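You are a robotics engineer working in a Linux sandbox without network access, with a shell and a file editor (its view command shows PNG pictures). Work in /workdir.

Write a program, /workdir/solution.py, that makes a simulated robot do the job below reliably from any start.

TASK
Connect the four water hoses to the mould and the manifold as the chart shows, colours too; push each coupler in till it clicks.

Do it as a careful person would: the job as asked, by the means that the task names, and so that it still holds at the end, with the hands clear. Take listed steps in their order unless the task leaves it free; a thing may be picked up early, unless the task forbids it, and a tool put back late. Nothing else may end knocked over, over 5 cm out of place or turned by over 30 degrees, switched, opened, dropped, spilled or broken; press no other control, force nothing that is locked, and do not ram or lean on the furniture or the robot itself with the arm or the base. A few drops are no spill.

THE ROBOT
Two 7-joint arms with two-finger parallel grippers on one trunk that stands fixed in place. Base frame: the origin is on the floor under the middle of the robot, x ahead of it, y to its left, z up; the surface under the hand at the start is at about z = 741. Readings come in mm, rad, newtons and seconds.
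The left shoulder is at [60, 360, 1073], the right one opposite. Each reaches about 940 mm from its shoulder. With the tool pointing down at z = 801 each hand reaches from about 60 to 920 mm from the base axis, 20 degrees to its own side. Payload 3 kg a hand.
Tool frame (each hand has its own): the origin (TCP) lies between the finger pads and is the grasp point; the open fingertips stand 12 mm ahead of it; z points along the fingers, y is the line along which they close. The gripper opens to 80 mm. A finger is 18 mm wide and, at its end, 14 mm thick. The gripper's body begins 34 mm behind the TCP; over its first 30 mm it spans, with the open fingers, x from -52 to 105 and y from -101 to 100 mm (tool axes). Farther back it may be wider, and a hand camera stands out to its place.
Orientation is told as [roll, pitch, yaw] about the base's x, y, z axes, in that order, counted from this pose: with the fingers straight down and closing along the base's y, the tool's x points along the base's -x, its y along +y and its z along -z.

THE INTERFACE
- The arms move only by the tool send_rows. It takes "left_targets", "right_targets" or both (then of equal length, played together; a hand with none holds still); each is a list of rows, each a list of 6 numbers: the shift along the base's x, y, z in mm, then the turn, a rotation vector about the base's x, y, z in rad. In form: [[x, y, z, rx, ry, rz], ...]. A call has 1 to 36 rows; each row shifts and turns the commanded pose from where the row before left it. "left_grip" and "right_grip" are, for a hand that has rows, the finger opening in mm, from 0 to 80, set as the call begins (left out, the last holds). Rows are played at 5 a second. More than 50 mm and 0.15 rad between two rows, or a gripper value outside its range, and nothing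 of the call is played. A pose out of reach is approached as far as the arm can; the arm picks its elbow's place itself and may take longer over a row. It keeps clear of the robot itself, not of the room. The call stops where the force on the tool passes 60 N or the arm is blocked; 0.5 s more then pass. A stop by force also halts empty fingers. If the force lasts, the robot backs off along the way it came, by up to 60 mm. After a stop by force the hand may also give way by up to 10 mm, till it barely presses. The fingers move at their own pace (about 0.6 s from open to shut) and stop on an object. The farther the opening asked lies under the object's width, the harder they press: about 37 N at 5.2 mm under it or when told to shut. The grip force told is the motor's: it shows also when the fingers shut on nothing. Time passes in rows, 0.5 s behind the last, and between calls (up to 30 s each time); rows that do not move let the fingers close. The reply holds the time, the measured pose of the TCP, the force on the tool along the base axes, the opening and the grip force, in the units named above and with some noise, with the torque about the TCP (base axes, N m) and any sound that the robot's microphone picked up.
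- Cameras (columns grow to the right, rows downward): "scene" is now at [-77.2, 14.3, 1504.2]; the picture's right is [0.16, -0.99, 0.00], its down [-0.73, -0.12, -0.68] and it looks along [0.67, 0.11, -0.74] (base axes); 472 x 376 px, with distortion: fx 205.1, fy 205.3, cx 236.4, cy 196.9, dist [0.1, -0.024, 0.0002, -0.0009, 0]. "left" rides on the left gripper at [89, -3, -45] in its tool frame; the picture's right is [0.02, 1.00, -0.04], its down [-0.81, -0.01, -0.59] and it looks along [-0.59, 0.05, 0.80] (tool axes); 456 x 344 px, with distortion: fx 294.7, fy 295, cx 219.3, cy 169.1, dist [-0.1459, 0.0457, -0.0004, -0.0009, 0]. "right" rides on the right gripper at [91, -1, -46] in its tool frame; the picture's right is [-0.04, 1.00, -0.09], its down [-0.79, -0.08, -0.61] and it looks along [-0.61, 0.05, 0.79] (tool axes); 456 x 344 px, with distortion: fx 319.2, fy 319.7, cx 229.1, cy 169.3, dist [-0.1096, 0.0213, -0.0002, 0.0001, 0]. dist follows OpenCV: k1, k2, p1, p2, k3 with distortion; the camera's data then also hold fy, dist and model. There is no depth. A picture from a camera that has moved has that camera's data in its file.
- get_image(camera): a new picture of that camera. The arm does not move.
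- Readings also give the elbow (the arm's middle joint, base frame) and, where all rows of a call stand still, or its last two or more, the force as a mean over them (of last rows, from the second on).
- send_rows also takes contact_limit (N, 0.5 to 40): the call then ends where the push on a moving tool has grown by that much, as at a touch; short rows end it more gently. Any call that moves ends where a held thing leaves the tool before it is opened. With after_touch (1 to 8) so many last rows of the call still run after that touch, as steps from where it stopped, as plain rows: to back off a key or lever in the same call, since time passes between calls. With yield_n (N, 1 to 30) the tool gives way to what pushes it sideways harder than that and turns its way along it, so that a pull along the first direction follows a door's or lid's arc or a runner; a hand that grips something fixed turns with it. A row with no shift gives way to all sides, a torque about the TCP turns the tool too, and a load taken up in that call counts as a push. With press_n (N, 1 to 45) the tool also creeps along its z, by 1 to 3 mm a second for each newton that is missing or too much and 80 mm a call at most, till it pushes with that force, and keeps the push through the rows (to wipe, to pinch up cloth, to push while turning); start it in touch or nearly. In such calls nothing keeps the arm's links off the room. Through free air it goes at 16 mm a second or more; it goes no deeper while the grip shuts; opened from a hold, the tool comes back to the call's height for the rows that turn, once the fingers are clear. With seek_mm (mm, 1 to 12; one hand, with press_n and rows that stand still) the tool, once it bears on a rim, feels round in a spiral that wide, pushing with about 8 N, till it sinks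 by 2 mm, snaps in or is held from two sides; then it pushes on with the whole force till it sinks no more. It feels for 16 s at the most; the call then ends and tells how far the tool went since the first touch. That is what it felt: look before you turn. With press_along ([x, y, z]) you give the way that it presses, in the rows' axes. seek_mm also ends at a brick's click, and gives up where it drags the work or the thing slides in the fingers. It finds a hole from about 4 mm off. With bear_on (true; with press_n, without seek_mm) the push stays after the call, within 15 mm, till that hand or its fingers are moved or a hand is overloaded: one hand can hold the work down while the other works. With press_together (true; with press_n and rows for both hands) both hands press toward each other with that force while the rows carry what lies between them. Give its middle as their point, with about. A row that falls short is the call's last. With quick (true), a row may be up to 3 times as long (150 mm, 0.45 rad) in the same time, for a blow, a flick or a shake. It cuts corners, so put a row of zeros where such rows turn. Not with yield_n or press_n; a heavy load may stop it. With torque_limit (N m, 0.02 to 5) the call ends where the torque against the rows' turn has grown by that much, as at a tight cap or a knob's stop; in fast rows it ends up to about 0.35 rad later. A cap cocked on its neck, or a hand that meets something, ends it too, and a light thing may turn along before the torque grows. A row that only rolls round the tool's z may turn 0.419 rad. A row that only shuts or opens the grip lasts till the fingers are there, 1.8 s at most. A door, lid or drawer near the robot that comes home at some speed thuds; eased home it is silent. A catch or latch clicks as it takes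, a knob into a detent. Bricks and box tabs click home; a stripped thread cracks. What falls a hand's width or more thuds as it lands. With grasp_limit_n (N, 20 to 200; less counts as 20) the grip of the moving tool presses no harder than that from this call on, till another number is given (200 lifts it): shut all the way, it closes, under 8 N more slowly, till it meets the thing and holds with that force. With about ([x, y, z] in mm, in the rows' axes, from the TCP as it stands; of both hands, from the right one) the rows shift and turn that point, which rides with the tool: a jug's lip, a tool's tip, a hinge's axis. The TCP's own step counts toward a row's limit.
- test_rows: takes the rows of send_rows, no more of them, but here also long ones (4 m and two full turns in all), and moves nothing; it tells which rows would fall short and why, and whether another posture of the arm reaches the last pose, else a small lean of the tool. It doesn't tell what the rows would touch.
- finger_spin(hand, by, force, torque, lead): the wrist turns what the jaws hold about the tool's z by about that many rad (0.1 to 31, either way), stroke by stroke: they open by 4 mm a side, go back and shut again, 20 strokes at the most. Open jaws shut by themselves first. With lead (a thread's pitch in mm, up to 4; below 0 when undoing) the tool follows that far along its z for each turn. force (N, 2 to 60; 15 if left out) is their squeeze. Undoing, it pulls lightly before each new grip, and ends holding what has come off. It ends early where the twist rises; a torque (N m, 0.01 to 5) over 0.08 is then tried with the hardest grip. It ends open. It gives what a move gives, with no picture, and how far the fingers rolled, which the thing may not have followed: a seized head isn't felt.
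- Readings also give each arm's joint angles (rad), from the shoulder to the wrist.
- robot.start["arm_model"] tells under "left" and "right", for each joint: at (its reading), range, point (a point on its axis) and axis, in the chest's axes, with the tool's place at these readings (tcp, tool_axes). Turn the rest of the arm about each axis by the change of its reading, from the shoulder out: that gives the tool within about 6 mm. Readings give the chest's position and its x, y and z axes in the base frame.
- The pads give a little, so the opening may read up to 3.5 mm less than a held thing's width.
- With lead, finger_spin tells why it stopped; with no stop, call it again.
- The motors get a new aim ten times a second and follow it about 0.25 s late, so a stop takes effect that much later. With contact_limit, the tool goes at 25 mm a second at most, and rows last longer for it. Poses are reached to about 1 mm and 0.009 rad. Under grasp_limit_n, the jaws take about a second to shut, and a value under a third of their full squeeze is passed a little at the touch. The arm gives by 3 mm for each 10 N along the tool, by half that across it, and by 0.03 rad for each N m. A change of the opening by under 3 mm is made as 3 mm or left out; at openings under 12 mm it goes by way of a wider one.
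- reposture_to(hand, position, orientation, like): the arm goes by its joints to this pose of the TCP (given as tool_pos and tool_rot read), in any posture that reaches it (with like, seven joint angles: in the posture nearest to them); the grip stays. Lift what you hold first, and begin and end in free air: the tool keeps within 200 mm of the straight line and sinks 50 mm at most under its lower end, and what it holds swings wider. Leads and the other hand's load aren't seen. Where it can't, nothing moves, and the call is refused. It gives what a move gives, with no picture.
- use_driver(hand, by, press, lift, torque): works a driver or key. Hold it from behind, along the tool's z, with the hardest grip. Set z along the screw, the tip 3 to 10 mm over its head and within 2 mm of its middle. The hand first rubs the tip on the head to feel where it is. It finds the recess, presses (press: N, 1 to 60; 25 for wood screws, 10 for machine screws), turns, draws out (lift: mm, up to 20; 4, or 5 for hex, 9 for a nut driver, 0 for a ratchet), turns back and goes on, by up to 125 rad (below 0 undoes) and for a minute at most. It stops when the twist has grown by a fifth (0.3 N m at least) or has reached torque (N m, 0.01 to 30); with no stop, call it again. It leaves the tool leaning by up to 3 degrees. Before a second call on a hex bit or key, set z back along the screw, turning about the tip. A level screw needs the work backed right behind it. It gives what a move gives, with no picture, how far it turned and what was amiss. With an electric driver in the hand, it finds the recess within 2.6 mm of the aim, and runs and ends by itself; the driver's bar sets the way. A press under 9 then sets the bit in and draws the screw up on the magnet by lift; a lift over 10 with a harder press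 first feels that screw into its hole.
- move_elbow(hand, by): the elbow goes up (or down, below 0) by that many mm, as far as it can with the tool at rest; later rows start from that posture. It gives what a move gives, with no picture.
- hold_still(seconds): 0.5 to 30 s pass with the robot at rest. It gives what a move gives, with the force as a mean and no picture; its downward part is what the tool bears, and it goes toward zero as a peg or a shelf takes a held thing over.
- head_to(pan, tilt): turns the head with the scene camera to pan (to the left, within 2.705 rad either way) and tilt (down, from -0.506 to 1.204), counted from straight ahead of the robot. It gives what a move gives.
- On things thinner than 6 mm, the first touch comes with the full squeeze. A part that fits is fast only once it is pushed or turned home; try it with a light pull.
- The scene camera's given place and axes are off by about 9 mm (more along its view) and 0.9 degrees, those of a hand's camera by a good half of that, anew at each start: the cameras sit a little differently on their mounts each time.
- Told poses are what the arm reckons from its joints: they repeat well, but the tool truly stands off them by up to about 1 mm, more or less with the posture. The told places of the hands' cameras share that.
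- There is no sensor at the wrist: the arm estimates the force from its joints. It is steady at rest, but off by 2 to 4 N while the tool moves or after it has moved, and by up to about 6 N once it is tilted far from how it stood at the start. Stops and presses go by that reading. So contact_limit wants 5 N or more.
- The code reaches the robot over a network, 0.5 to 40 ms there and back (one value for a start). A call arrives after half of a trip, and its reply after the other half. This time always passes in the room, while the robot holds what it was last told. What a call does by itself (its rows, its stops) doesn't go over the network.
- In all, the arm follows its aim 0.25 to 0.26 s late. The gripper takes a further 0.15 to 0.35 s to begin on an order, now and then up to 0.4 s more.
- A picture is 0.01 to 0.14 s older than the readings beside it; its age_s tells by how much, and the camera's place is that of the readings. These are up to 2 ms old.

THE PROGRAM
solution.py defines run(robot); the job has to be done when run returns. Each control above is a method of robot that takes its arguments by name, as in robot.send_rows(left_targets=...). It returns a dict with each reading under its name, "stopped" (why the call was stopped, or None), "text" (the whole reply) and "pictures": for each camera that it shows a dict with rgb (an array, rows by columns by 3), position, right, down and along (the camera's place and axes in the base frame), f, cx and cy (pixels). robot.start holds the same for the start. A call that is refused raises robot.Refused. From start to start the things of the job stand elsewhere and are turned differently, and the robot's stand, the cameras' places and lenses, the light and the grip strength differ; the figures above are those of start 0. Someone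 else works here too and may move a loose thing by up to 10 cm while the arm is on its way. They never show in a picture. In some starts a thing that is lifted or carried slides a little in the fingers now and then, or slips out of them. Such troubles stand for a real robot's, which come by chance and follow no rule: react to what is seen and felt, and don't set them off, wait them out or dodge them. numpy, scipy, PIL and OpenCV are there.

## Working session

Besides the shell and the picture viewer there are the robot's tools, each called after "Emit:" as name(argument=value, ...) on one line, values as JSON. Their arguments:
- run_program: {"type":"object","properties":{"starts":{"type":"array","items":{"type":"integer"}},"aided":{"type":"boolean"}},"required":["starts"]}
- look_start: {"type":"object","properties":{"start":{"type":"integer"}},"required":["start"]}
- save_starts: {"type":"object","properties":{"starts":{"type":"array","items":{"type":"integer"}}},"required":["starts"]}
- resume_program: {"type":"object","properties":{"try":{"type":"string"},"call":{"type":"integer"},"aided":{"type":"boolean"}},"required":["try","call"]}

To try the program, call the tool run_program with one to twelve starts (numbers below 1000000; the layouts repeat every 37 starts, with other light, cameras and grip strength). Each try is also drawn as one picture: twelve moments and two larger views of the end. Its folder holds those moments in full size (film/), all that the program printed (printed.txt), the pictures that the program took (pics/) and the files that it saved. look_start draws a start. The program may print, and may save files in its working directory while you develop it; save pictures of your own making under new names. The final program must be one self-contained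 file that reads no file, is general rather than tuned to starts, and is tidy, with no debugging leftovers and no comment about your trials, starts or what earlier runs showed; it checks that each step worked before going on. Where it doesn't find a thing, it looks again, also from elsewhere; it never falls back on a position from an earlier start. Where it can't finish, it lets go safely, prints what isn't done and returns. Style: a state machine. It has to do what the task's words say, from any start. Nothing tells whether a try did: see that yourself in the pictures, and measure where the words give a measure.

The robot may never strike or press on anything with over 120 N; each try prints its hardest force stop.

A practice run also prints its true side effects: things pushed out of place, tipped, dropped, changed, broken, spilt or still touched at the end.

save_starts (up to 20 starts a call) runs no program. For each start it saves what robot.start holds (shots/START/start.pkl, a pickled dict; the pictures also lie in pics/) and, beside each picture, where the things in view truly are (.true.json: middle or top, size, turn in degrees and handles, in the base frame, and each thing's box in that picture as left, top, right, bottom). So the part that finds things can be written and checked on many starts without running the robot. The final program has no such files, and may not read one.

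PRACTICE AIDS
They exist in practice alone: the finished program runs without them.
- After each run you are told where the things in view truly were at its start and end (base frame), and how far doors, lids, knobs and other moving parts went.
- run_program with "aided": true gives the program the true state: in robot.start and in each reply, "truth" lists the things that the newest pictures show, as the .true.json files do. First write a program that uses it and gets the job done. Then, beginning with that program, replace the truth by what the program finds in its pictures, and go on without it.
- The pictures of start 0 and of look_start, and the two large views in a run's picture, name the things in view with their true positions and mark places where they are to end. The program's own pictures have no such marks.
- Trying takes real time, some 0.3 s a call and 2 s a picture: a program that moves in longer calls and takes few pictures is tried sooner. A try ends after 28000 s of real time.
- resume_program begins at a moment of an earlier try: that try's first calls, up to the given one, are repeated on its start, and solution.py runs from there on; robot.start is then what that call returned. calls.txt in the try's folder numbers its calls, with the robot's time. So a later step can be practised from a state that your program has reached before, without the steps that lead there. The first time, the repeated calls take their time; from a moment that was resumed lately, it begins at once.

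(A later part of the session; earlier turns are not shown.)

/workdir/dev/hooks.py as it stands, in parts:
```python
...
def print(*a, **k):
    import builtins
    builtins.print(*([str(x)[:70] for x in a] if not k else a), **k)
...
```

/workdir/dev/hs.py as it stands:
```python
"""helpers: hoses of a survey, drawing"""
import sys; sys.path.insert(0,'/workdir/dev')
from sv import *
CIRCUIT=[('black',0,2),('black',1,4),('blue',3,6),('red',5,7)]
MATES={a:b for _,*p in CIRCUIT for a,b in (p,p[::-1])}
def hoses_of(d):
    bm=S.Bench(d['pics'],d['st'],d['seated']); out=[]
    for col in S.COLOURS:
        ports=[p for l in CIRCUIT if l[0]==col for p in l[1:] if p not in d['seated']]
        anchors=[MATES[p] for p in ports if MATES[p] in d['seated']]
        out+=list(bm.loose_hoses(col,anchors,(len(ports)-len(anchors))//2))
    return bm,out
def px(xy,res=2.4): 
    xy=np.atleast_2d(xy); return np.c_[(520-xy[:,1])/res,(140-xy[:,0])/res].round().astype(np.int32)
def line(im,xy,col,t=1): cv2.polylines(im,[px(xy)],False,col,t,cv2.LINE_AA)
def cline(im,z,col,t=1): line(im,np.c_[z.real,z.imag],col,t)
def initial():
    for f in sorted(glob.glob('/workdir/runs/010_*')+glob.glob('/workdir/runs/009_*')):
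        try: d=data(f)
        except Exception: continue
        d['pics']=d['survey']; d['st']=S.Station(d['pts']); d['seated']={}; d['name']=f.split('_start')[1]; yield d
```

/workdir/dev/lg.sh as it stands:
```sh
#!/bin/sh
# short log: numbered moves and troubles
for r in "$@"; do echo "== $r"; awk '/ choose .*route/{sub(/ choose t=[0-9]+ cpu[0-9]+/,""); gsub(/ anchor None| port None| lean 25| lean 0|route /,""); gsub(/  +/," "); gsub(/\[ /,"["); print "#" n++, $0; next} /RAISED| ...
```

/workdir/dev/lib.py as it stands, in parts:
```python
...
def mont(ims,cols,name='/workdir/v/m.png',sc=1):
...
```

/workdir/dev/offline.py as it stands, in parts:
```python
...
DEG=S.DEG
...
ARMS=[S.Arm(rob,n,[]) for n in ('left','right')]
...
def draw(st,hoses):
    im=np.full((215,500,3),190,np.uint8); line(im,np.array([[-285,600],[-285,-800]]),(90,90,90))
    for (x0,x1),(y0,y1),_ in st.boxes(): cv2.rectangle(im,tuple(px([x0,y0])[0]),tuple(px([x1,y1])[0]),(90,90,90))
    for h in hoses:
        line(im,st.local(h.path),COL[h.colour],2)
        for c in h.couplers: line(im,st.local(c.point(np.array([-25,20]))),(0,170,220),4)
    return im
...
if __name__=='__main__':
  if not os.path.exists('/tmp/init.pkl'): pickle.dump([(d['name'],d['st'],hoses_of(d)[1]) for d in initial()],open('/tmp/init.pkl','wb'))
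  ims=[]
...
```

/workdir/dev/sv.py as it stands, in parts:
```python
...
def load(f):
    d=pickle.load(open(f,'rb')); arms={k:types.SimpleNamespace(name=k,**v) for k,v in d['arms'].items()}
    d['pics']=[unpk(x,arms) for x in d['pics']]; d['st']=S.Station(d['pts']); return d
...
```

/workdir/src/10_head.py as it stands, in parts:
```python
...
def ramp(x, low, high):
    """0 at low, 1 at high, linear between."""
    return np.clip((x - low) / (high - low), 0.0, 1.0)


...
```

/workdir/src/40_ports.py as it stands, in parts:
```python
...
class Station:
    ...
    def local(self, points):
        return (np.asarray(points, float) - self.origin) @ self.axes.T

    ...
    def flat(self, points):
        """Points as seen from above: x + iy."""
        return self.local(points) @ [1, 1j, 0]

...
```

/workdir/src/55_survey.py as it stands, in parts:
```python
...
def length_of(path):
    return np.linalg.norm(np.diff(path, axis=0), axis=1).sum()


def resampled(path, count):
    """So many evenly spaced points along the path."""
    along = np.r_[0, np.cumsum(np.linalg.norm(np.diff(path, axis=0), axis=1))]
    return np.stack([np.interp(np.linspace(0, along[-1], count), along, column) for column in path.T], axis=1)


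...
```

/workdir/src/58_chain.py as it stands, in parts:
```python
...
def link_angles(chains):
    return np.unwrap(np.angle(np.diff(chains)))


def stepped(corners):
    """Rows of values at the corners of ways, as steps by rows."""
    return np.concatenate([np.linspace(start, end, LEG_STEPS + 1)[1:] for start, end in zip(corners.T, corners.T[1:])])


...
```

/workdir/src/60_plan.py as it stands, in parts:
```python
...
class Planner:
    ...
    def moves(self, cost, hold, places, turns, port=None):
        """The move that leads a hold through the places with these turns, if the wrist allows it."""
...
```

```bash
cd /workdir && dev/lg.sh 013_start2 013_start5 013_start4 013_start10
```

```text
== 013_start2
#0 73 right blue node 0 port 6 cost 0.5 [-81 -251]@-49 [-130 -254]@-49 [-130 -357]@-0 [-130 -257]@-0
#1 115 left blue node 8 anchor 6 cost 5.1 [-197 -229]@-34 [-197 -229]@-34 [-191 -215]@-46 [-185 -200]@-54
#2 149 right blue node 7 anchor 6 cost 5.9 [-203 -174]@-244 [-203 -174]@-244 [-184 -154]@-255 [-165 -135]@-263
#3 184 left blue node 3 anchor 6 cost 2.7 [-185 -15]@93 [-185 -15]@93 [-192 -99]@64 [-199 -184]@58
#4 218 left blue node 8 anchor 6 cost 7.1 [-194 -288]@-16 [-194 -288]@-16 [-184 -269]@-51 [-174 -250]@-70
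#5 253 right blue node 8 anchor 6 cost 6.7 [-197 -242]@-33 [-197 -242]@-33 [-189 -213]@-46 [-181 -184]@-46
#6 287 left blue node 3 anchor 6 cost 3.2 [-207 -34]@270 [-207 -34]@270 [-188 -28]@261 [-169 -22]@256
    call 299 heard=None F=[0.4, -0.3, 3.1] at [-208.9  -34.6   19.4] w=29.0
288 take_hose RAISED Setback('the fingers met something beside the hose') [-208.9  -34.6   19.4]
#7 314 right blue node 3 anchor 6 cost 4.2 [-205 -32]@-270 [-205 -32]@-270 [-183 -21]@-277 [-162 -9]@-281
    call 326 heard=None F=[-0.3, 0.5, 0.7] at [-207.3  -33.7   18.7] w=28.8
315 take_hose RAISED Setback('the fingers met something beside the hose') [-207.3  -33.7   18.7]
#8 341 left blue node 4 anchor 6 cost 4.0 [-204 -65]@271 [-204 -65]@271 [-195 -104]@257 [-187 -143]@246
    reposture left
#9 377 left blue node 0 anchor 6 port 3 cost 0.4 [-182 8]@71 [-180 12]@71 [-130 -24]@0 [-130 -24]@0
#10 420 right red node 0 port 7 cost 0.5 [-260 -281]@-94 [-260 -285]@-94 [-130 -324]@0 [-130 -324]@0
    reposture right
#11 469 left red node 0 anchor 7 port 5 cost 0.4 [-268 -21]@101 [-269 -17]@101 [-130 -120]@-0 [-130 -120]@-0
#12 511 left black node 14 port 2 cost 0.6 [-37 230]@11 [-190 231]@11 [-190 124]@0 [-130 24]@0
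#13 555 left black node 0 anchor 2 port 0 cost 0.4 [-157 204]@79 [-157 208]@79 [-130 120]@0 [-130 120]@0
    reposture left
#14 597 right black node 0 cost 3.3 [-27 -459]@-304 [-130 -456]@-304 [-259 -104]@-234 [-220 247]@-259
#15 636 left black node 9 cost 2.8 [-180 32]@178 [-180 32]@178 [-290 54]@101 [-198 77]@76
#16 670 right black node 0 port 4 cost 2.0 [-216 -52]@-94 [-310 -56]@-94 [-310 -272]@0 [-130 -72]@0
#17 721 right black node 5 anchor 4 cost 2.9 [-265 -79]@-196 [-265 -79]@-196 [-220 -2]@-253 [-175 75]@-268
#18 756 left black node 0 anchor 4 port 1 cost 0.4 [-158 173]@79 [-157 177]@79 [-130 72]@0 [-130 72]@0
END moves 19 setbacks 2 seated 8
== 013_start5
#0 73 left blue node 2 cost 1.4 [-96 -257]@56 [-138 -257]@56 [-139 -260]@55 [-140 -263]@57
#1 107 right blue node 0 port 6 cost 0.5 [-169 -315]@-126 [-172 -319]@-126 [-130 -357]@-63 [-130 -257]@0
    call 121 heard=None F=[-0.2, 0.2, 0.4] at [-170.8 -316.9   78.9] w=0.0
119 carry RAISED Setback('the right hand did not arrive (stopped in row 3 (right hand): the held thing left the tool; the commande
#2 138 right blue node 0 port 6 cost 0.5 [-161 -331]@-103 [-162 -334]@-103 [-130 -357]@-52 [-130 -257]@-0
    reposture right
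#3 180 left blue node 0 anchor 6 port 3 cost 0.4 [-126 48]@54 [-130 51]@54 [-130 -24]@0 [-130 -24]@0
    call 193 heard=None F=[0.1, 1.4, -2.0] at [-125.5   47.1   44.4] w=0.0
192 carry RAISED Setback('the left hand did not arrive (stopped in row 4 (left hand): the held thing left the tool; the commanded 
#4 210 left blue node 2 anchor 6 cost 0.9 [-149 0]@245 [-149 0]@245 [-166 4]@248 [-182 7]@255
#5 245 left blue node 0 anchor 6 port 3 cost 0.4 [-169 65]@77 [-168 69]@77 [-130 -24]@0 [-130 -24]@0
#6 284 left red node 14 port 5 cost 0.9 [-244 161]@77 [-243 165]@77 [-190 80]@38 [-130 -120]@0
    reposture left
#7 324 right red node 0 anchor 5 port 7 cost 0.4 [-253 -395]@-88 [-253 -399]@-88 [-130 -323]@-0 [-130 -323]@-0
#8 368 left black node 0 port 2 cost 0.7 [-31 223]@-13 [-130 222]@-13 [-250 24]@-13 [-130 24]@-0
#9 408 left black node 0 anchor 2 port 0 cost 0.4 [-198 194]@84 [-197 198]@84 [-130 120]@0 [-130 120]@0
    call 422 heard=None F=[1.0, 1.6, -0.8] at [-198.1  194.    58.8] w=0.0
421 carry RAISED Setback('the left hand did not arrive (stopped in row 5 (left hand): the held thing left the tool; the commanded 
#10 439 left black node 0 anchor 2 port 0 cost 0.4 [-157 190]@69 [-156 193]@69 [-130 120]@0 [-130 120]@0
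#11 483 right black node 14 cost 3.6 [-30 -452]@-291 [-290 -449]@-291 [-236 -114]@-236 [-182 220]@-261
#12 521 right black node 3 cost 2.7 [-143 -39]@-30 [-143 -39]@-30 [-257 -113]@-106 [-233 -187]@-98
#13 556 left black node 8 cost 3.1 [-224 -49]@26 [-329 -49]@26 [-272 -34]@92 [-215 -19]@100
#14 590 left black node 11 cost 3.4 [-111 -93]@171 [-130 -93]@171 [-183 -23]@127 [-236 47]@105
    call 606 heard=None F=[7.7, -5.9, -3.3] at [-152.1  -61.6   96.2] w=6.2
603 carry RAISED Setback("the left hand did not arrive (stopped in row 6 (left hand): the force on the tool changed by as much as 
#15 627 left black node 7 cost 4.4 [-214 -65]@116 [-324 -65]@116 [-277 46]@79 [-229 158]@68
#16 662 left black node 0 port 4 cost 1.0 [-164 -20]@-58 [-310 -23]@-58 [-310 -172]@0 [-130 -72]@0
    call 681 stopped=None heard=thud F=[1.1, 1.6, -2.3] at [-310.7 -172.    95.9] w=18.6
#17 721 right black node 5 anchor 4 cost 2.9 [-264 -80]@-13 [-264 -80]@-13 [-211 9]@-78 [-159 98]@-85
    call 736 stopped=None heard=pop F=[-1.0, -0.4, -3.7] at [-264.7  -80.9   95.6] w=6.5
    call 747 stopped=None heard=thud, thud F=[-2.1, 0.8, -1.1] at [ -49.4 -540.3  389.9] w=79.9
#18 756 right black node 14 port 4 cost 1.9 lean 33 [-153 -342]@-73 [-310 -346]@-73 [-310 128]@-0 [-130 -72]@-0
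#19 801 left black node 0 anchor 4 port 1 cost 0.4 [-211 134]@84 [-211 138]@84 [-130 72]@-0 [-130 72]@-0
END moves 20 setbacks 4 seated 8
== 013_start4
#0 73 right blue node 0 port 6 cost 0.5 [-72 -296]@-40 [-130 -299]@-40 [-130 -357]@-20 [-130 -257]@0
#1 113 left blue node 0 anchor 6 port 3 cost 0.4 [-144 13]@50 [-142 16]@50 [-130 -24]@0 [-130 -24]@0
#2 151 right red node 0 port 7 cost 0.4 [-181 -280]@-63 [-179 -283]@-63 [-130 -323]@0 [-130 -323]@0
#3 190 left red node 0 anchor 7 port 5 cost 0.4 [-204 14]@95 [-204 18]@95 [-130 -120]@0 [-130 -120]@0
    call 204 heard=None F=[-0.9, 1.3, -2.0] at [-203.6   14.1   44.4] w=0.0
203 carry RAISED Setback('the left hand did not arrive (stopped in row 4 (left hand): the held thing left the tool; the commanded 
#4 221 left red node 2 anchor 7 cost 0.9 [-191 -48]@93 [-191 -48]@93 [-210 -64]@86 [-229 -80]@88
#5 256 left red node 0 anchor 7 port 5 cost 0.4 [-226 -24]@87 [-226 -20]@87 [-130 -120]@0 [-130 -120]@0
    reposture left
#6 299 left black node 14 port 2 cost 0.6 lean 33 [-54 139]@20 [-190 140]@20 [-190 124]@20 [-130 24]@0
    call 321 heard=None F=[-2.3, 0.8, -1.2] at [-11.7  24.   53.2] w=18.5
321 push_home RAISED Setback('the coupler did not snap in') [-11.4  24.   53. ]
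#7 347 left black node 0 port 2 cost 0.7 [-140 24]@-3 [-136 24]@-3 [-130 24]@-0 [-130 24]@-0
#8 393 left black node 0 anchor 2 port 0 cost 0.4 [-153 183]@65 [-151 187]@65 [-130 120]@0 [-130 120]@0
    reposture left
#9 440 right black node 0 port 4 cost 4.4 [78 -465]@35 [-130 -463]@35 [-310 28]@35 [-130 -72]@-0
    call 458 stopped=None heard=thud F=[1.1, -0.8, -1.3] at [-290.   -29.8   96. ] w=18.7
454 carry RAISED Setback('the right hand did not arrive (fell short)') [-290.   -29.8   96. ]
    call 462 stopped=None heard=thud, thud F=[1.3, -0.2, -1.2] at [-242.2 -157.2   58.7] w=29.9
555 choose RAISED GiveUp('no loose coupler can be found or reached') [-95.3  -0.3 390.3]
END moves 10 setbacks 3 seated 6
== 013_start10
#0 73 right blue node 0 port 6 cost 0.5 [-120 -306]@-97 [-130 -310]@-97 [-130 -358]@-0 [-130 -258]@-0
    call 98  heard=None F=[-3.2, -3.5, 1.9] at [ -16.3 -258.1   59.2] w=18.6
98 push_home t=142 cpu0 
    reposture right
#1 118 left blue node 0 anchor 6 port 3 cost 0.4 [-155 -13]@46 [-152 -10]@46 [-130 -24]@-0 [-130 -24]@-0
    call 140 heard=None F=[-2.2, 0.0, -1.1] at [-16.9 -24.6  59.1] w=18.6
140 push_home t=221 cpu0 
#2 161 right red node 0 port 7 cost 0.5 [-268 -236]@-119 [-270 -239]@-119 [-190 -324]@-60 [-130 -324]@-0
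    call 184 heard=None F=[-5.1, -2.9, 2.0] at [ -16.8 -323.9   59.2] w=18.6
184 push_home t=294 cpu0 
#3 203 right red node 0 anchor 7 cost 0.6 [-258 -9]@-262 [-258 -5]@-262 [-232 -11]@-274 [-206 -17]@-286
#4 245 right red node 0 anchor 7 cost 1.0 [-205 -16]@-277 [-204 -12]@-277 [-222 -28]@-283 [-240 -43]@-282
    reposture right
#5 284 right red node 0 anchor 7 cost 1.4 [-243 -41]@-277 [-243 -37]@-277 [-242 -21]@-273 [-242 -6]@-267
#6 328 left red node 0 anchor 7 cost 1.8 [-243 -4]@98 [-243 0]@98 [-214 10]@89 [-185 21]@84
#7 371 left red node 0 anchor 7 port 5 cost 0.5 [-185 19]@91 [-185 23]@91 [-130 -120]@-0 [-130 -120]@-0
    call 393 heard=None F=[-3.0, -0.1, -2.0] at [ -17.7 -120.2   60.1] w=18.6
393 push_home t=638 cpu0 
#8 414 left black node 14 port 2 cost 0.8 [24 274]@-59 [-190 271]@-59 [-190 124]@-30 [-130 24]@0
    call 441 heard=None F=[1.1, 0.4, -1.9] at [-16.9  24.2  59.2] w=18.6
441 push_home t=726 cpu0 
#9 462 left black node 0 anchor 2 port 0 cost 0.4 [-163 215]@68 [-161 219]@68 [-130 120]@0 [-130 120]@0
    call 485 heard=None F=[-2.3, -1.9, 0.9] at [-16.6 120.   59.4] w=18.6
485 push_home t=798 cpu0 
#10 506 right black node 14 cost 3.7 [65 -537]@-52 [-242 -541]@-52 [-243 -192]@-224 [-192 157]@-256
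    call 529 stopped=None heard=thud, thud F=[-0.9, -1.3, 0.1] at [-193.   158.2   59.4] w=80.0
    reposture right
622 choose RAISED GiveUp('no loose coupler can be found or reached') [-95.3  -0.  390.3]
END moves 11 setbacks 0 seated 6
```

```bash
cd /workdir && cat dev/sv.py; sed -n 75,140p src/40_ports.py; python dev/mv.py 013_start2 11 12 13 14 15 16 013_start5 10 11 12 013_start4 8 013_start10 9
```

```text
"""sv.py folder i j k ... : survey mosaics"""
import sys; sys.path.insert(0,'/workdir/dev')
from lib import *
def load(f):
    d=pickle.load(open(f,'rb')); arms={k:types.SimpleNamespace(name=k,**v) for k,v in d['arms'].items()}
    d['pics']=[unpk(x,arms) for x in d['pics']]; d['st']=S.Station(d['pts']); return d
def mosaic(d,res=2.4,yr=(520,-700)):
    st=d['st']; g=S.plane_grid(st.world([0,0,4]),st.left,st.inward,np.arange(*yr,-res),np.arange(140,-340,-res))
    best=np.full(g.shape[:2],1e9); im=np.zeros(g.shape)
    for p in d['pics']:
        dist=np.linalg.norm(g-p.centre,axis=2)+1e9*(~p.shows(g))+1e9*p.sample(p.finger_cover(),g)
        m=dist<best; best[m]=dist[m]; im[m]=(p.sample(p.rgb,g)*150/np.median(p.grey))[m]
    return np.ascontiguousarray(np.clip(im[...,::-1],0,255).astype(np.uint8))
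if __name__=='__main__':
    ims=[]
    for a in sys.argv[1:]:
        if not a.lstrip('-').isdigit(): folder=a; fs=sorted(glob.glob(f'/workdir/runs/{a}/sv*.pkl')); continue
        if int(a)>=len(fs): continue
        im=mosaic(load(fs[int(a)])); cv2.putText(im,f'{folder[9:]} #{a} {fs[int(a)][-8:-4]}',(4,14),0,.5,(0,255,255),1); ims.append(im)
    mont(ims,3)

def label_colour(picture, port, left):
    """'blue' or 'red' if such a label is over the port, else None."""
    patch = plane_grid(port + LABEL_RISE * UP, left, UP, np.arange(-22, 23), np.arange(-5, 6))
    share = {colour: picture.sample(picture.maps[colour], patch).mean() for colour in ("blue", "red")}
    colour = max(share, key=share.get)
    return colour if share[colour] > 0.25 else None


class Station:
    """The ports, and their frame: x into the mould, y to the left, z up from the bench."""

    def __init__(self, ports):
        self.ports = ports
        self.left = unit(at_height(np.linspace(1, -1, 6) @ ports[:6], 0.0))
        self.inward = np.cross(self.left, UP)
        self.heading = heading_of(self.inward)
        self.axes = np.array([self.inward, self.left, UP])
        self.origin = ports[:6].mean(0) - PORT_HEIGHT * UP
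        self.port_ys = self.local(ports)[:, 1]

    @property
    def bench_z(self):
        return self.origin[2]

    def local(self, points):
        return (np.asarray(points, float) - self.origin) @ self.axes.T

    def world(self, points):
        return self.origin + np.asarray(points, float) @ self.axes

    def flat(self, points):
        """Points as seen from above: x + iy."""
        return self.local(points) @ [1, 1j, 0]

    def spot(self, place, height):
        return self.world([place.real, place.imag, height])

    def seated_coupler(self, port, colour="", gap=0.0):
        """A coupler in the port, gap mm short of its seat."""
        return Coupler(colour, self.ports[port] - (HEX_FRONT + gap) * self.inward, self.heading)

    def boxes(self, seated=()):
        """The mould, the manifold, its feed pipes and the ports, each as its local x, y and z ranges."""
        mould, manifold = self.port_ys[:6], self.port_ys[6:]
        boxes = [((8, 128), (mould.min() - 48, mould.max() + 48), (0, 120)),
                 ((8, 96), (manifold.min() - 32, manifold.max() + 32), (0, 84))]
        boxes += [((40, 136), (y - 10, y + 10), (0, 132)) for y in manifold]
        boxes += [((-48 if port in seated else 0, 20), (y - 10, y + 10), (42, 62))
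                  for port, y in enumerate(self.port_ys)]
        return np.array(boxes, float)

    def cover(self, picture, seated):
        """1 where these parts hide the bench in the picture."""
        return picture.cover([self.world(box_corners(*box)) for box in self.boxes(seated) + [-2, 2]])

    def room(self, points, seated):
        """How far the points keep from these parts, from what lies under them and from the chart behind."""
        boxes = np.r_[self.boxes(seated), [((CHART_DEPTH, 999), (-CHART_SPAN, CHART_SPAN), (0, 290))]]
        boxes[:, 2, 0] = -99
        local = self.local(points).reshape(-1, 1, 3)
        return np.maximum(boxes[..., 0] - local, local - boxes[..., 1]).max(2).min()
```

View /workdir/v/m.png

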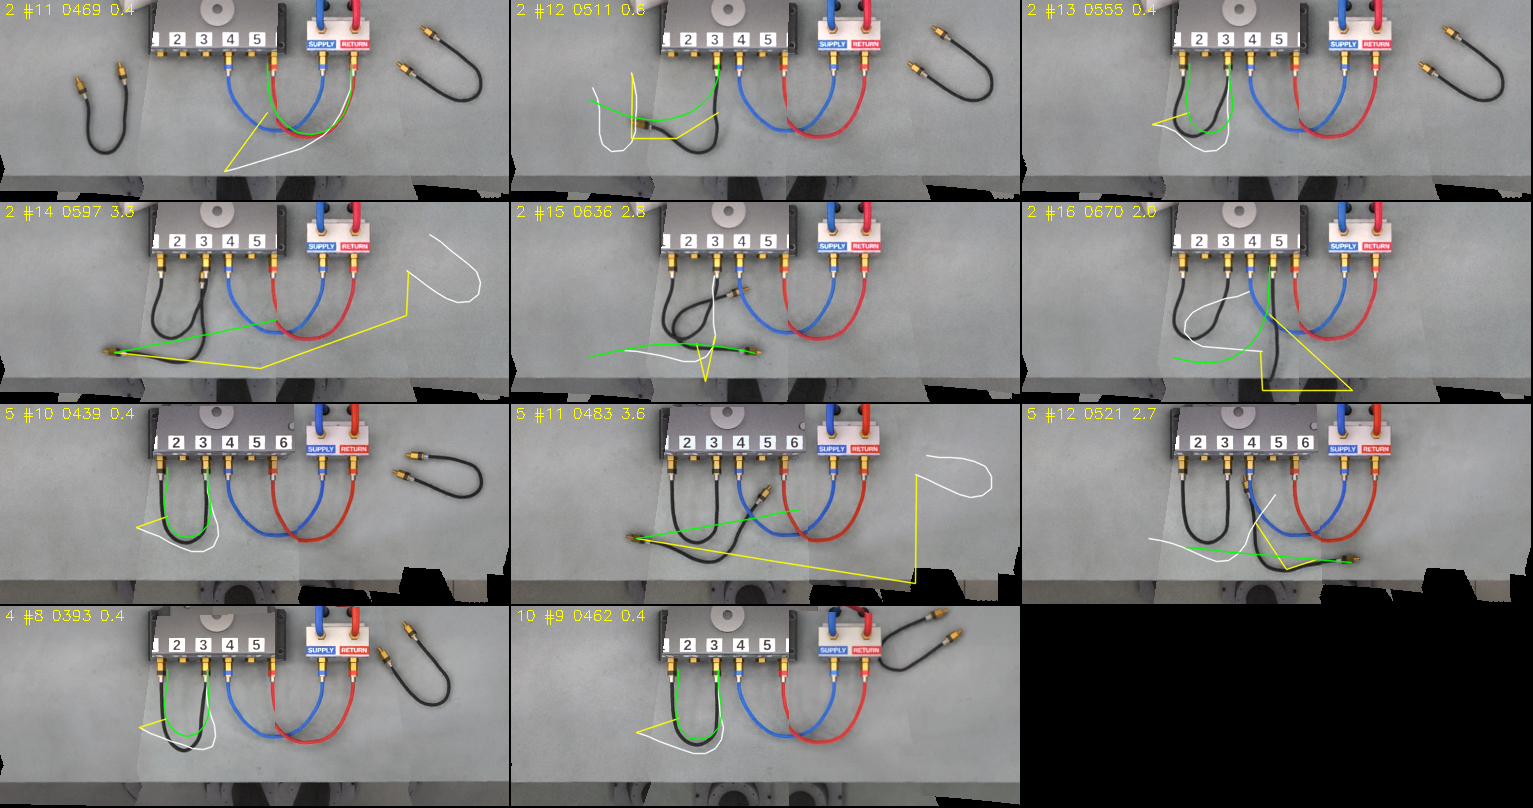

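```bash
cd /workdir && cat > /tmp/a.py <<'E'
import sys; sys.path.insert(0,'/workdir/dev')
from offline import *
np.set_printoptions(precision=0,suppress=True,linewidth=200)
ims=[]
for name,st,loose in pickle.load(open('/tmp/init.pkl','rb')):
    im=draw(st,loose); cv2.putText(im,name,(4,14),0,.5,(0,0,0),1); ims.append(im)
    print(name,st.origin,round(st.heading/DEG),'shoulders',st.local(ARMS[0].shoulder),st.local(ARMS[1].shoulder))
    if name in '0123':
      for h in loose:
        ch=st.flat(np.r_[[h.couplers[0].centre], S.resampled(h.path, 13), [h.couplers[1].centre]])
        b=np.diff(S.link_angles(ch))/DEG
        print('   ',h.colour,round(S.length_of(h.path)),b,round(b.sum()))
mont(ims,3)
E
python /tmp/a.py
```

```text
0 [698. 146. 741.] 0 shoulders [-639.  212.  332.] [-637. -508.  332.]
    blue 395 [-0. -0. -2. -6.  2.  9.  4.  6.  3. -4. -4.  1. -1.] 8
    red 388 [ -8.  -4.  -8. -15.  -4.   2.  -1.   6.   5.   2.  -4.  14.  -8.] -22
    black 345 [  6.  -2.  -6.  -2. -29. -34. -43. -34. -26.  -8.  -2.   4.  -5.] -180
    black 347 [ 1.  3.  1. 12. 23. 35. 44. 36. 30.  7.  7.  0.  5.] 202
14 [785.   7. 744.] -6 shoulders [-756.  279.  329.] [-685. -437.  329.]
1 [646.  41. 742.] 1 shoulders [-580.  329.  331.] [-592. -391.  331.]
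    blue 391 [11.  3.  9.  9. 16. 21. 14. 12. 11. -2. -1.  0.  1.] 105
    red 386 [  1.   5.  10.   2. -10.  -8.  -8. -16.  -6.   6.  -2.   3.   1.] -22
    black 344 [  3. -11.   5.  10.  19.  32.  36.  36.  29.  22.  14.   4.   4.] 202
    black 346 [-4.  2. -0.  7. 18. 34. 41. 36. 26. 10.  5.  1.  3.] 180
10 [718.  23. 746.] -1 shoulders [-662.  329.  327.] [-653. -390.  327.]
11 [730.   0. 742.] 2 shoulders [-659.  380.  331.] [-681. -340.  331.]
12 [651. 132. 737.] 5 shoulders [-568.  280.  336.] [-632. -437.  336.]
    blue 390 [ 7. -1.  1. -1.  2. 13.  7.  7.  5. -3. -2. -0.  3.] 38
    red 388 [-8.  5.  5.  6. -1. -5.  1. -7.  0. 10.  2.  6.  0.] 15
    black 347 [ -2.   6.   1.  -4. -21. -28. -41. -30. -20.  -7.  -2.  -2.   8.] -143
    black 347 [  6.  -6.   6.   9.  28.  34.  45.  34.  26.   2.   4.   1. -10.] 180
2 [626. 118. 746.] 4 shoulders [-550.  276.  327.] [-594. -443.  327.]
    blue 392 [  5.  -8.  -1.  -3. -11. -17. -14. -21. -10.  -3.  -1.  -9.   4.] -90
    red 390 [  7.  -6.  -2. -10.   1.   6.   2.   3.   2.  -4.  -8.   6.  -4.] -8
    black 343 [-12. -16.   1.  17.  30.  50.  37.  27.  17.  -1.   1.  17.  -2.] 165
    black 344 [ -4.  -0.  -2.  -3. -28. -34. -38. -36. -23. -11.  -4.  -2.   4.] -180
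3 [671. -58. 735.] -3 shoulders [-632.  384.  338.] [-593. -335.  338.]
    blue 391 [-9.  4. -2. -5. -0. 10.  3.  5.  2. -1. -6.  4. -4.] 0
    red 386 [-3.  4.  3. -2.  8. 20. 10. 13. 15.  5.  3.  3.  4.] 82
    black 347 [ 2. -2.  1. 10. 21. 38. 43. 34. 27.  7.  1.  2. -3.] 180
    black 343 [  3.  -2.  -0.  -6. -28. -35. -44. -37. -28. -14.  -5.  -0.  -5.] -202
4 [622. 193. 732.] 3 shoulders [-553.  196.  341.] [-590. -523.  341.]
5 [705.  97. 741.] -2 shoulders [-653.  242.  332.] [-630. -477.  332.]
7 [783. 118. 744.] -2 shoulders [-729.  222.  329.] [-710. -498.  329.]
8 [726. 111. 739.] 2 shoulders [-658.  268.  334.] [-680. -451.  334.]
9 [750.  -7. 742.] -6 shoulders [-725.  292.  331.] [-649. -424.  331.]
```

View /workdir/v/m.png

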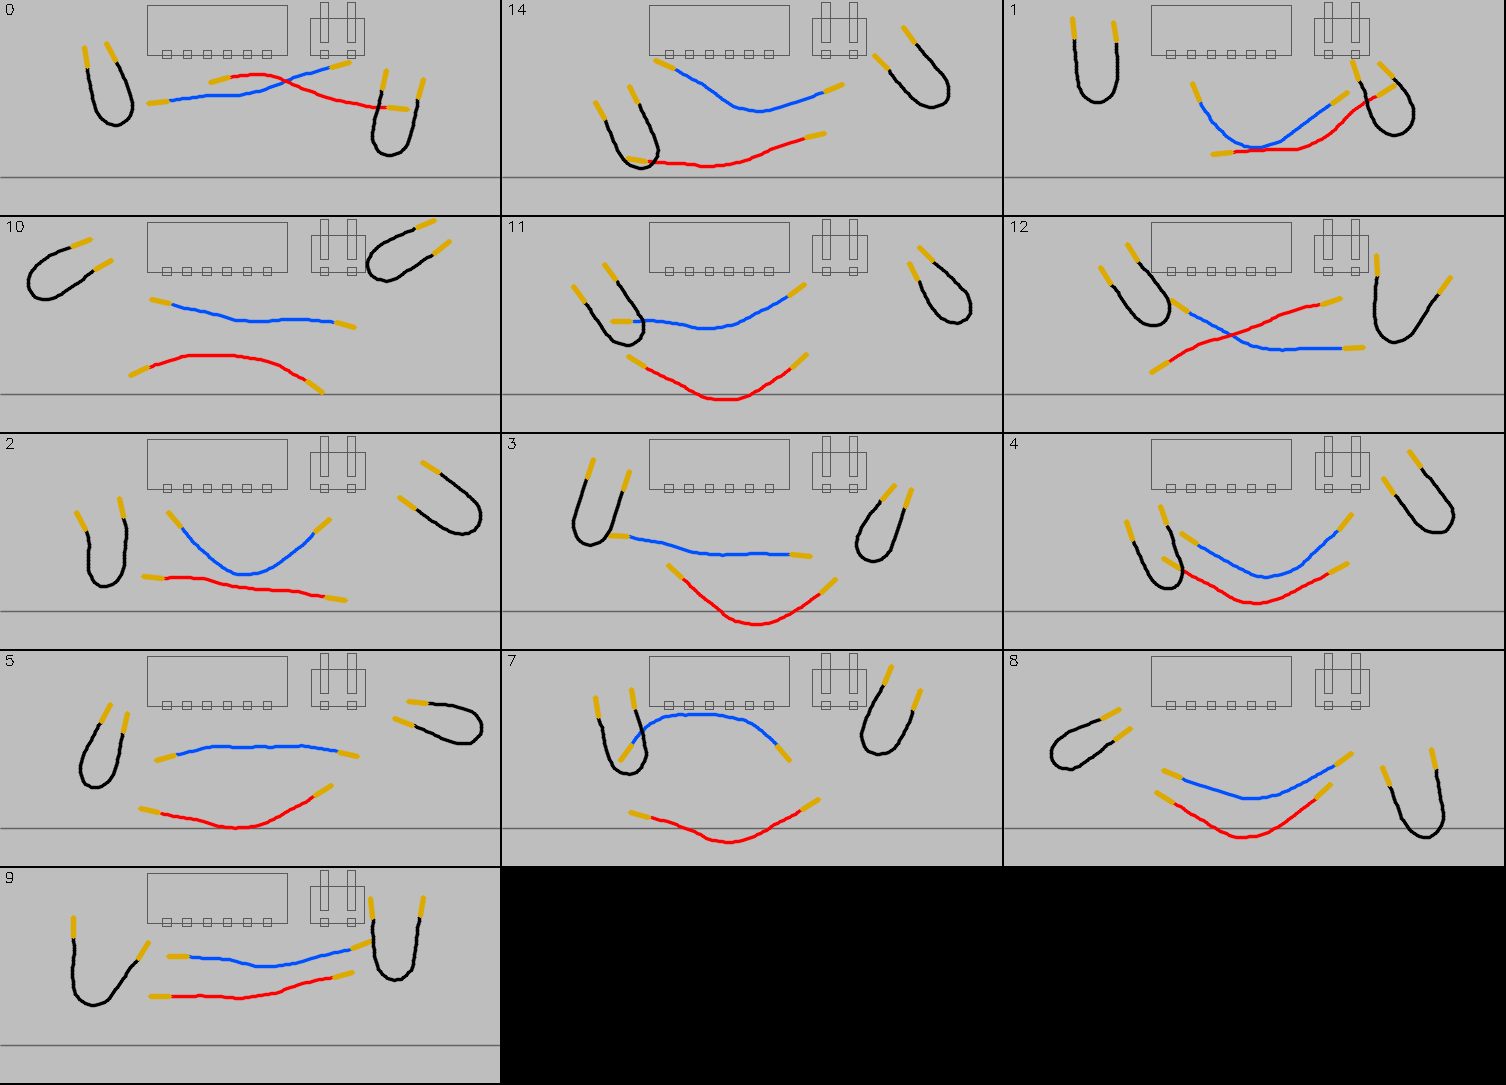

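```bash
cd /workdir && cat > dev/cases.py <<'E'
"""cases.py folders... : (before, move, after) records for model fitting -> /tmp/cases.pkl (adds to it)"""
import sys,os; sys.path.insert(0,'/workdir/dev')
from mv import *
def chain_of(st,h): return st.flat(np.r_[[h.couplers[0].centre], S.resampled(h.path, 13), [h.couplers[1].centre]])
if __name__=='__main__':
    out=pickle.load(open('/tmp/cases.pkl','rb')) if os.path.exists('/tmp/cases.pkl') else {}
    for folder in sys.argv[1:]:
        log=open(f'/workdir/runs/{folder}/log.txt').read().split('\n')
        for i,(n,m,f) in enumerate(moves(folder)):
            end=int(f[-8:-4])
            if any('RAISED' in l and int(n)<=int(l.split()[0])<end for l in log): continue
            if m['port'] is not None and m['anchor'] is not None: continue
            d=load(f); st=d['st']; anchor=m['port'] if m['port'] is not None else m['anchor']
            hs=[h for h in hoses_of(d)[1] if h.colour==m['colour'] and h.anchor==anchor and len(h.in_sight)==(2 if anchor is None else 1)]
            cs=[chain_of(st,h) for h in hs]
            if anchor is None: cs=[c for c in cs+[c[::-1] for c in cs] if abs(c[m['node']]-m['places'][-1])<60]
            if not cs: print(folder,i,'none'); continue
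            out[folder,i]=dict(m,after=min(cs,key=lambda c:abs(c[m['node']]-m['places'][-1])),ys=st.port_ys)
    pickle.dump(out,open('/tmp/cases.pkl','wb')); print(len(out))
E
time python dev/cases.py 012_start2 012_start5 013_start2 013_start5 013_start4 013_start10
```

```text
012_start5 5 none
013_start2 16 none
013_start5 16 none
013_start5 17 none
013_start10 10 none
42
real	1m15.085s
user	1m8.621s
sys	0m3.314s
```

```bash
cd /workdir && cat > dev/fitm.py <<'E'
import sys,os; sys.path.insert(0,'/workdir/dev')
from hs import *
from scipy.optimize import minimize
DEG=S.DEG; N=15; ramp=S.ramp; link_angles=S.link_angles
PROF=np.exp(-.5*(np.arange(-6,7)/1.8)**2); PROF/=PROF.sum()
def slide(chains,aims,rest_bend,p,lifted):
    lengths, angles = np.abs(np.diff(chains)), link_angles(chains)
    bends = np.diff(np.eye(N + 1)[2:], axis=0)
    spring = p['B'] / lengths.mean() * bends.T @ bends
    relaxed=np.c_[np.zeros(len(chains)),np.cumsum(rest_bend[:,None]*PROF,1)]
    held = ~np.isnan(aims[0])
    apart = np.abs(np.arange(N)[:, None] - np.arange(N)) * lengths.mean()
    on_bench = ramp(np.where(held[:, None], apart*np.where(lifted,1,p['A'])[:,None], np.inf).min(2), p['lo'], p['lo']+p['w'])
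    drag = np.where(held, 1e6, on_bench * np.r_[p['C'], [lengths.mean()] * (N - 2), p['C']])
    slip = np.ones(chains.shape)
    slope = np.empty((len(chains), N, N + 1), complex); slope[..., :2] = 1, 1j
    for aim in aims:
        rest = np.where(held, aim, chains)
        for _ in range(4):
            slope[..., 2:] = np.tri(N, N - 1, -1) * (1j * np.diff(chains))[:, None]
            pull = (slope.conj() * (drag / np.maximum(slip, 0.3))[..., None]).swapaxes(1, 2)
            load = (pull @ (chains - rest)[..., None]).real + ((angles-relaxed) @ spring[2:])[..., None]
            change = np.linalg.solve((pull @ slope).real + spring, -load)[..., 0]
            change /= np.maximum(np.abs(change[:, 2:]).max(1, keepdims=True) / 0.3, 1)
            angles = angles + change[:, 2:]
            chains = np.cumsum(np.c_[chains[:, 0] + change[:, :2] @ [1, 1j], lengths * np.exp(1j * angles)], axis=1)
            slip = np.abs(chains - rest)
    return chains
def total(ch): a=link_angles(ch); return a[-1]-a[0]
CASES=pickle.load(open('/tmp/cases.pkl','rb')); first={}
for (f,i),m in sorted(CASES.items()):
    ch=m['chain']; s=np.sign((ch[0]-ch[-1]).imag)
    if m['colour']=='black': m['rest']=np.pi*np.sign(total(ch))
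    else: m['rest']=s*first.setdefault((f,m['colour']),s*total(ch))
def predict(m,p):
    ch=m['chain']; rest=m['rest']*(p['Rb'] if m['colour']=='black' else p['Rl']); node=m['node']
    places=np.array([[ch[node],*m['places'][1:]]]); turns=m['turns'][None]; flip=node==N-1
    if flip: ch=ch[::-1]; rest=-rest; node=0
    if m['port'] is not None: places=np.c_[places,[-11.5+1j*m['ys'][m['port']]]]; turns=np.c_[turns,turns[:,-1]]
    aims=np.full((16*(places.shape[1]-1),1,N),np.nan,complex); aims[:,:,node]=S.stepped(places)
    if node==0: aims[...,1]=aims[...,0]+(ch[1]-ch[0])*np.exp(1j*S.stepped(turns))
    lifted=~np.isnan(aims[0])
    if m['anchor'] is not None: aims[...,-2:]=ch[-2:]
    r=slide(ch[None],aims,np.array([rest]),p,lifted)
    if m['port'] is None:
        aims=np.full((16,1,N),np.nan,complex)
        if m['anchor'] is not None: aims[...,-2:]=ch[-2:]
        r=slide(r,aims,np.array([rest]),p,lifted&False)
        return r[0][::-1] if flip else r[0]
    return r[0][::-1]
def err(m,p): return np.abs(predict(m,p)-m['after'])
P0=dict(B=4e6,C=340,lo=110,w=100,A=1.,Rb=1e-9,Rl=1e-9)
if __name__=='__main__':
    sets={'old':P0,'black':dict(P0,Rb=1.),'both':dict(P0,Rb=1.,Rl=1.)}
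    keys=['B','C','lo','w','A','Rb','Rl']
    def f(x):
        p=dict(zip(keys,np.exp(x))); return np.mean([(2 if m['port'] is not None else 1)*np.log(10+np.sqrt((err(m,p)**2).mean())) for m in CASES.values()])
    x0=np.log([sets['both'][k] for k in keys])
    r=minimize(f,x0,method='Nelder-Mead',options=dict(maxfev=250,initial_simplex=np.r_[[x0],x0+np.diag([.6,.6,-.4,.4,.3,-.2,-.3])]))
    sets['fit']=dict(zip(keys,np.exp(r.x))); print(sets['fit'],f(x0),r.fun)
    for k,m in sorted(CASES.items()): print(*k,m['colour'],m['node'],m['anchor'],m['port'],round(m['rest']/DEG),*[f"{err(m,p).max():4.0f}" for p in sets.values()])
E
time python dev/fitm.py
```

```text
{'B': np.float64(7313843.006160079), 'C': np.float64(289.7884539963384), 'lo': np.float64(139.93160543547378), 'w': np.float64(102.61471974053356), 'A': np.float64(1.297672302724326), 'Rb': np.float64(1.0313326021166909), 'Rl': np.float64(0.713265291499749)} 5.074308212559661 4.684196051557474
012_start2 0 blue 0 None 6 -90   81   81   77   43
012_start2 1 blue 8 6 None 90   23   23   10    8
012_start2 2 blue 8 6 None 90   13   13   14   12
012_start2 3 blue 8 6 None 90   48   48   11   20
012_start2 4 blue 3 6 None 90   10   10   15   13
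012_start2 7 red 14 None 5 -90  108  108  113   99
012_start5 0 blue 2 None None 30   26   26   18   20
012_start5 1 blue 0 None 6 30   34   34   46   41
012_start5 3 red 14 None 5 -45   78   78  118    3
013_start10 0 blue 0 None 6 -8   62   62   60   64
013_start10 2 red 0 None 7 52   45   45   59   40
013_start10 3 red 0 7 None -52   13   13   16   41
013_start10 4 red 0 7 None -52    8    8   12   52
013_start10 5 red 0 7 None -52   13   13   14   13
013_start10 6 red 0 7 None -52   12   12   14   14
013_start10 8 black 14 None 2 180  142   55   55    6
013_start2 0 blue 0 None 6 -90   84   84   81   47
013_start2 1 blue 8 6 None 90   25   25    9   10
013_start2 2 blue 7 6 None 90   19   19    8   13
013_start2 3 blue 3 6 None 90   76   76   86   35
013_start2 4 blue 8 6 None 90   24   24   10   10
013_start2 5 blue 8 6 None 90   45   45   14   26
013_start2 8 blue 4 6 None 90   47   47   84   89
013_start2 10 red 0 None 7 -7   62   62   62   34
013_start2 12 black 14 None 2 180  139   58   58   37
013_start2 14 black 0 None None 180  206  147  147   49
013_start2 15 black 9 None None 180  389  303  303  280
013_start2 17 black 5 4 None 180   78   85   85  103
013_start4 0 blue 0 None 6 -83   42   42   21    6
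013_start4 2 red 0 None 7 -60   27   27   16   23
013_start4 4 red 2 7 None 60    8    8    4    5
013_start4 7 black 0 None 2 -180   79   19   19   18
013_start5 0 blue 2 None None 30   24   24   16   19
013_start5 2 blue 0 None 6 30   35   35   41   40
013_start5 4 blue 2 6 None -30    7    7   10   11
013_start5 6 red 14 None 5 -45   79   79  118    4
013_start5 8 black 0 None 2 -180  135   45   45   10
013_start5 11 black 14 None None -180  101   50   50   57
013_start5 12 black 3 None None -180  213  165  165  140
013_start5 13 black 8 None None -180  256  254  254  300
013_start5 15 black 7 None None 180  387  174  174  167
013_start5 18 black 14 None 4 180   90   59   59   63
real	2m24.867s
user	2m20.908s
sys	0m0.119s
```

```bash
cd /workdir && cat > /tmp/b.py <<'E'
import sys; sys.path.insert(0,'/workdir/dev')
from fitm import *
p=dict(B=7.3e6,C=290,lo=140,w=100,A=1.3,Rb=1.,Rl=.75)
p2=dict(B=1.4e7,C=400,lo=140,w=100,A=1.3,Rb=1.,Rl=1.)
ims=[]
for k,m in sorted(CASES.items()):
    if m['port'] is None and err(m,p).max()<40: continue
    im=np.full((200,500,3),230,np.uint8); line(im,np.array([[-285,600],[-285,-800]]),(90,90,90))
    cline(im,m['chain'],(150,150,150),2); cline(im,m['places'],(0,180,220)); cline(im,m['after'],(0,0,0),2); cline(im,predict(m,p),(0,170,0)); cline(im,predict(m,p2),(0,0,255))
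    im=np.ascontiguousarray(im[30:,50:430])
    cv2.putText(im,f"{k} {m['colour']} {m['node']}",(4,14),0,.45,(0,0,0),1); ims.append(im)
mont(ims,4)
E
python /tmp/b.py
```

```text
(no output)
```

View /workdir/v/m.png

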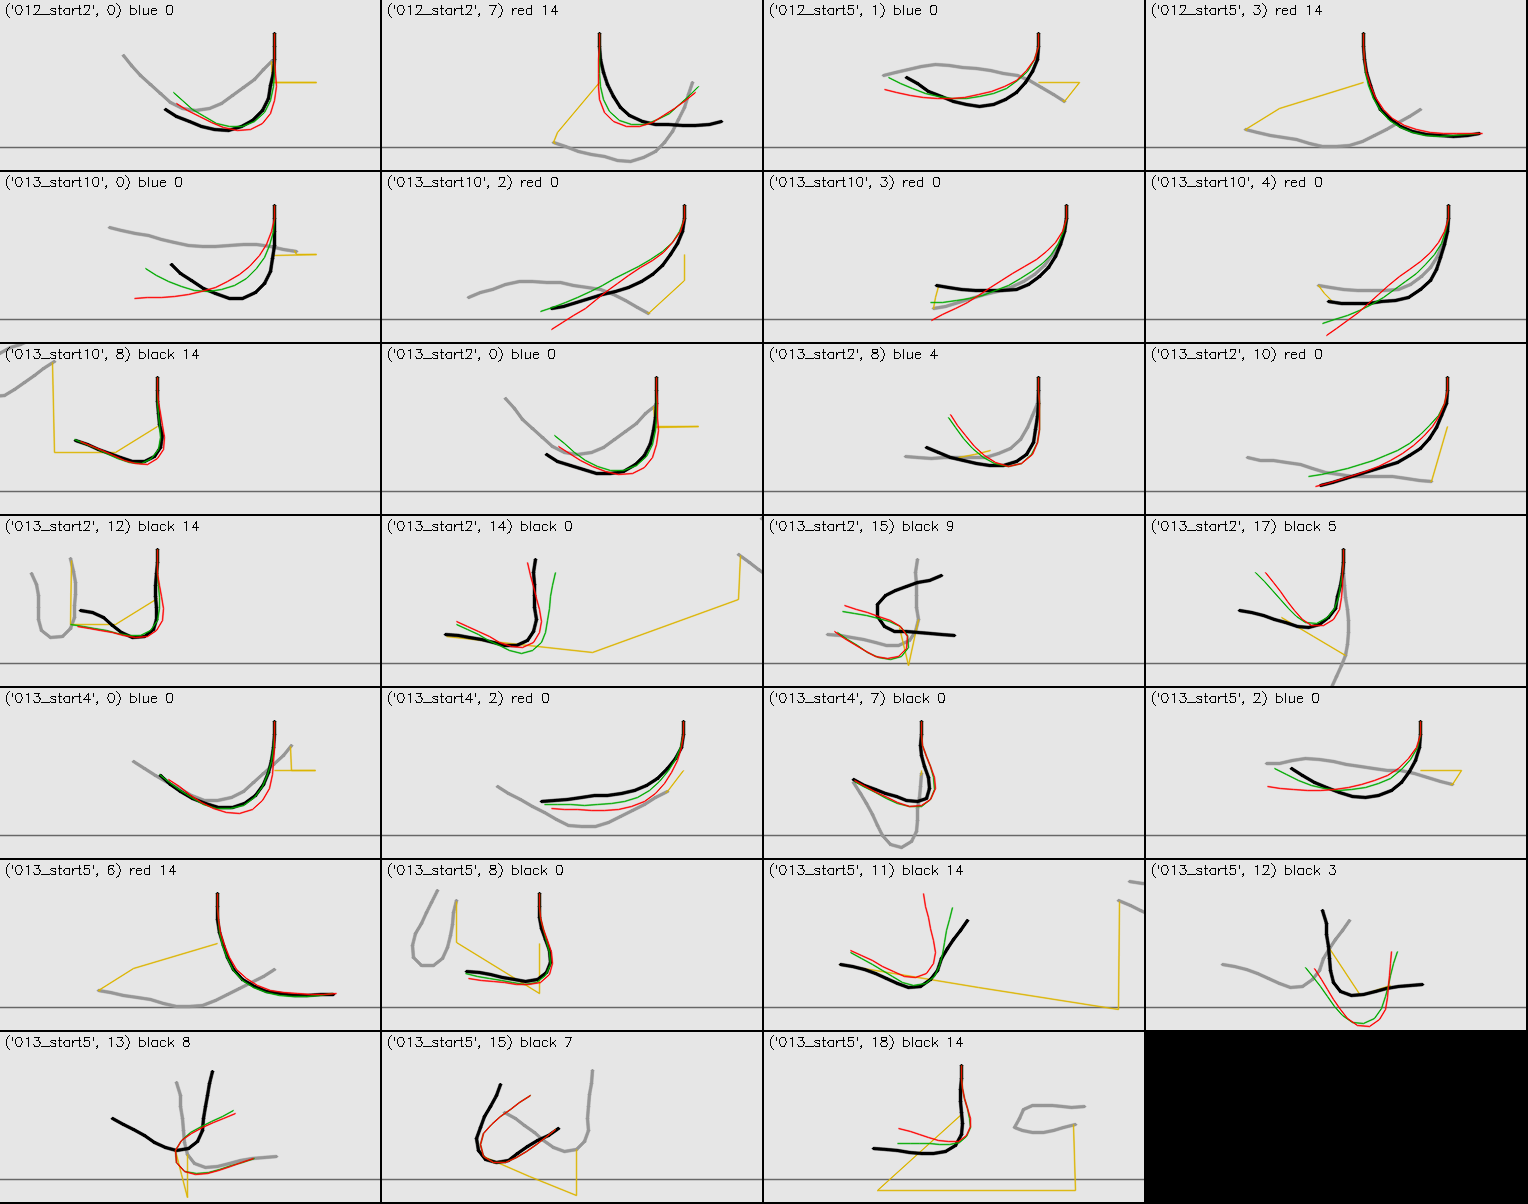

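```bash
cd /workdir && python - <<'E'
s=open('dev/fitm.py').read()
s=s.replace("rest=m['rest']*(p['Rb'] if m['colour']=='black' else p['Rl'])","rest=np.clip(total(ch)*(p['Rb'] if m['colour']=='black' else p['Rl']),-np.pi,np.pi)")
s=s.replace("if node==0: aims[...,1]=aims[...,0]+(ch[1]-ch[0])*np.exp(1j*S.stepped(turns))","aims[...,node+1]=aims[...,node]+(ch[node+1]-ch[node])*np.exp(1j*S.stepped(turns))")
s=s.replace("    drag = np.where(held, 1e6, on_bench *","    on_bench=p['F']+(1-p['F'])*on_bench\n    drag = np.where(held, 1e6, on_bench *")
i=s.index("P0=dict")
s=s[:i]+'''P0=dict(B=7e6,C=300,lo=140,w=100,A=1.3,Rb=2.5,Rl=.7,F=.1)
if __name__=='__main__':
    sets={'old':P0}
    keys=sys.argv[1].split(','); P0.update(eval(f"dict({sys.argv[2]})"))
    def f(x):
        p=dict(P0,**dict(zip(keys,np.exp(x)))); return np.mean([(2 if m['port'] is not None else 1)*np.log(20+np.sqrt((err(m,p)**2).mean())) for m in CASES.values()])
    x0=np.log([P0[k] for k in keys]); st=dict(B=.6,C=.6,lo=-.4,w=.4,A=.3,Rl=-.5,F=1.,Rb=-.4)
    r=minimize(f,x0,method='Nelder-Mead',options=dict(maxfev=250,initial_simplex=np.r_[[x0],x0+np.diag([st[k] for k in keys])]))
    sets['fit']=dict(P0,**dict(zip(keys,np.exp(r.x)))); print({k:float(f'{v:.3g}') for k,v in sets['fit'].items()},f(x0),r.fun)
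    for plug in (1,0): print(*[f"{m['colour'][:3]}{m['node']}:{err(m,sets['fit']).max():.0f}" for k,m in sorted(CASES.items()) if (m['port'] is not None)==plug])
'''
open('dev/fitm.py','w').write(s)
E
export OMP_NUM_THREADS=1 OPENBLAS_NUM_THREADS=1
python dev/fitm.py B,C,lo,w,A,Rl,F "" > /tmp/f1 & python dev/fitm.py B,C,lo,w,Rl,F "A=1" > /tmp/f2; wait; cat /tmp/f1 /tmp/f2
```

```text
{'B': 7760000.0, 'C': 312.0, 'lo': 193.0, 'w': 32.2, 'A': 3.4, 'Rb': 2.5, 'Rl': 0.692, 'F': 0.294} 5.073599827950666 5.040174995616396
blu0:44 red14:99 blu0:49 red14:2 blu0:63 red0:39 bla14:9 blu0:48 red0:34 bla14:40 blu0:7 red0:23 bla0:17 blu0:35 red14:4 bla0:9 bla14:59
blu8:8 blu8:13 blu8:18 blu3:7 blu2:25 red0:9 red0:8 red0:15 red0:12 blu8:7 blu7:10 blu3:28 blu8:6 blu8:23 blu4:57 bla0:56 bla9:138 bla5:46 red2:3 blu2:24 blu2:7 bla14:48 bla3:23 bla8:51 bla7:138
{'B': 9750000.0, 'C': 400.0, 'lo': 136.0, 'w': 92.2, 'A': 1.0, 'Rb': 2.5, 'Rl': 0.661, 'F': 0.659} 5.07947462775396 5.047649524639167
blu0:45 red14:100 blu0:48 red14:3 blu0:63 red0:37 bla14:9 blu0:49 red0:32 bla14:38 blu0:7 red0:22 bla0:17 blu0:35 red14:3 bla0:7 bla14:59
blu8:8 blu8:12 blu8:25 blu3:13 blu2:25 red0:9 red0:8 red0:15 red0:13 blu8:9 blu7:12 blu3:36 blu8:8 blu8:26 blu4:46 bla0:53 bla9:150 bla5:56 red2:3 blu2:23 blu2:7 bla14:52 bla3:25 bla8:34 bla7:136
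```

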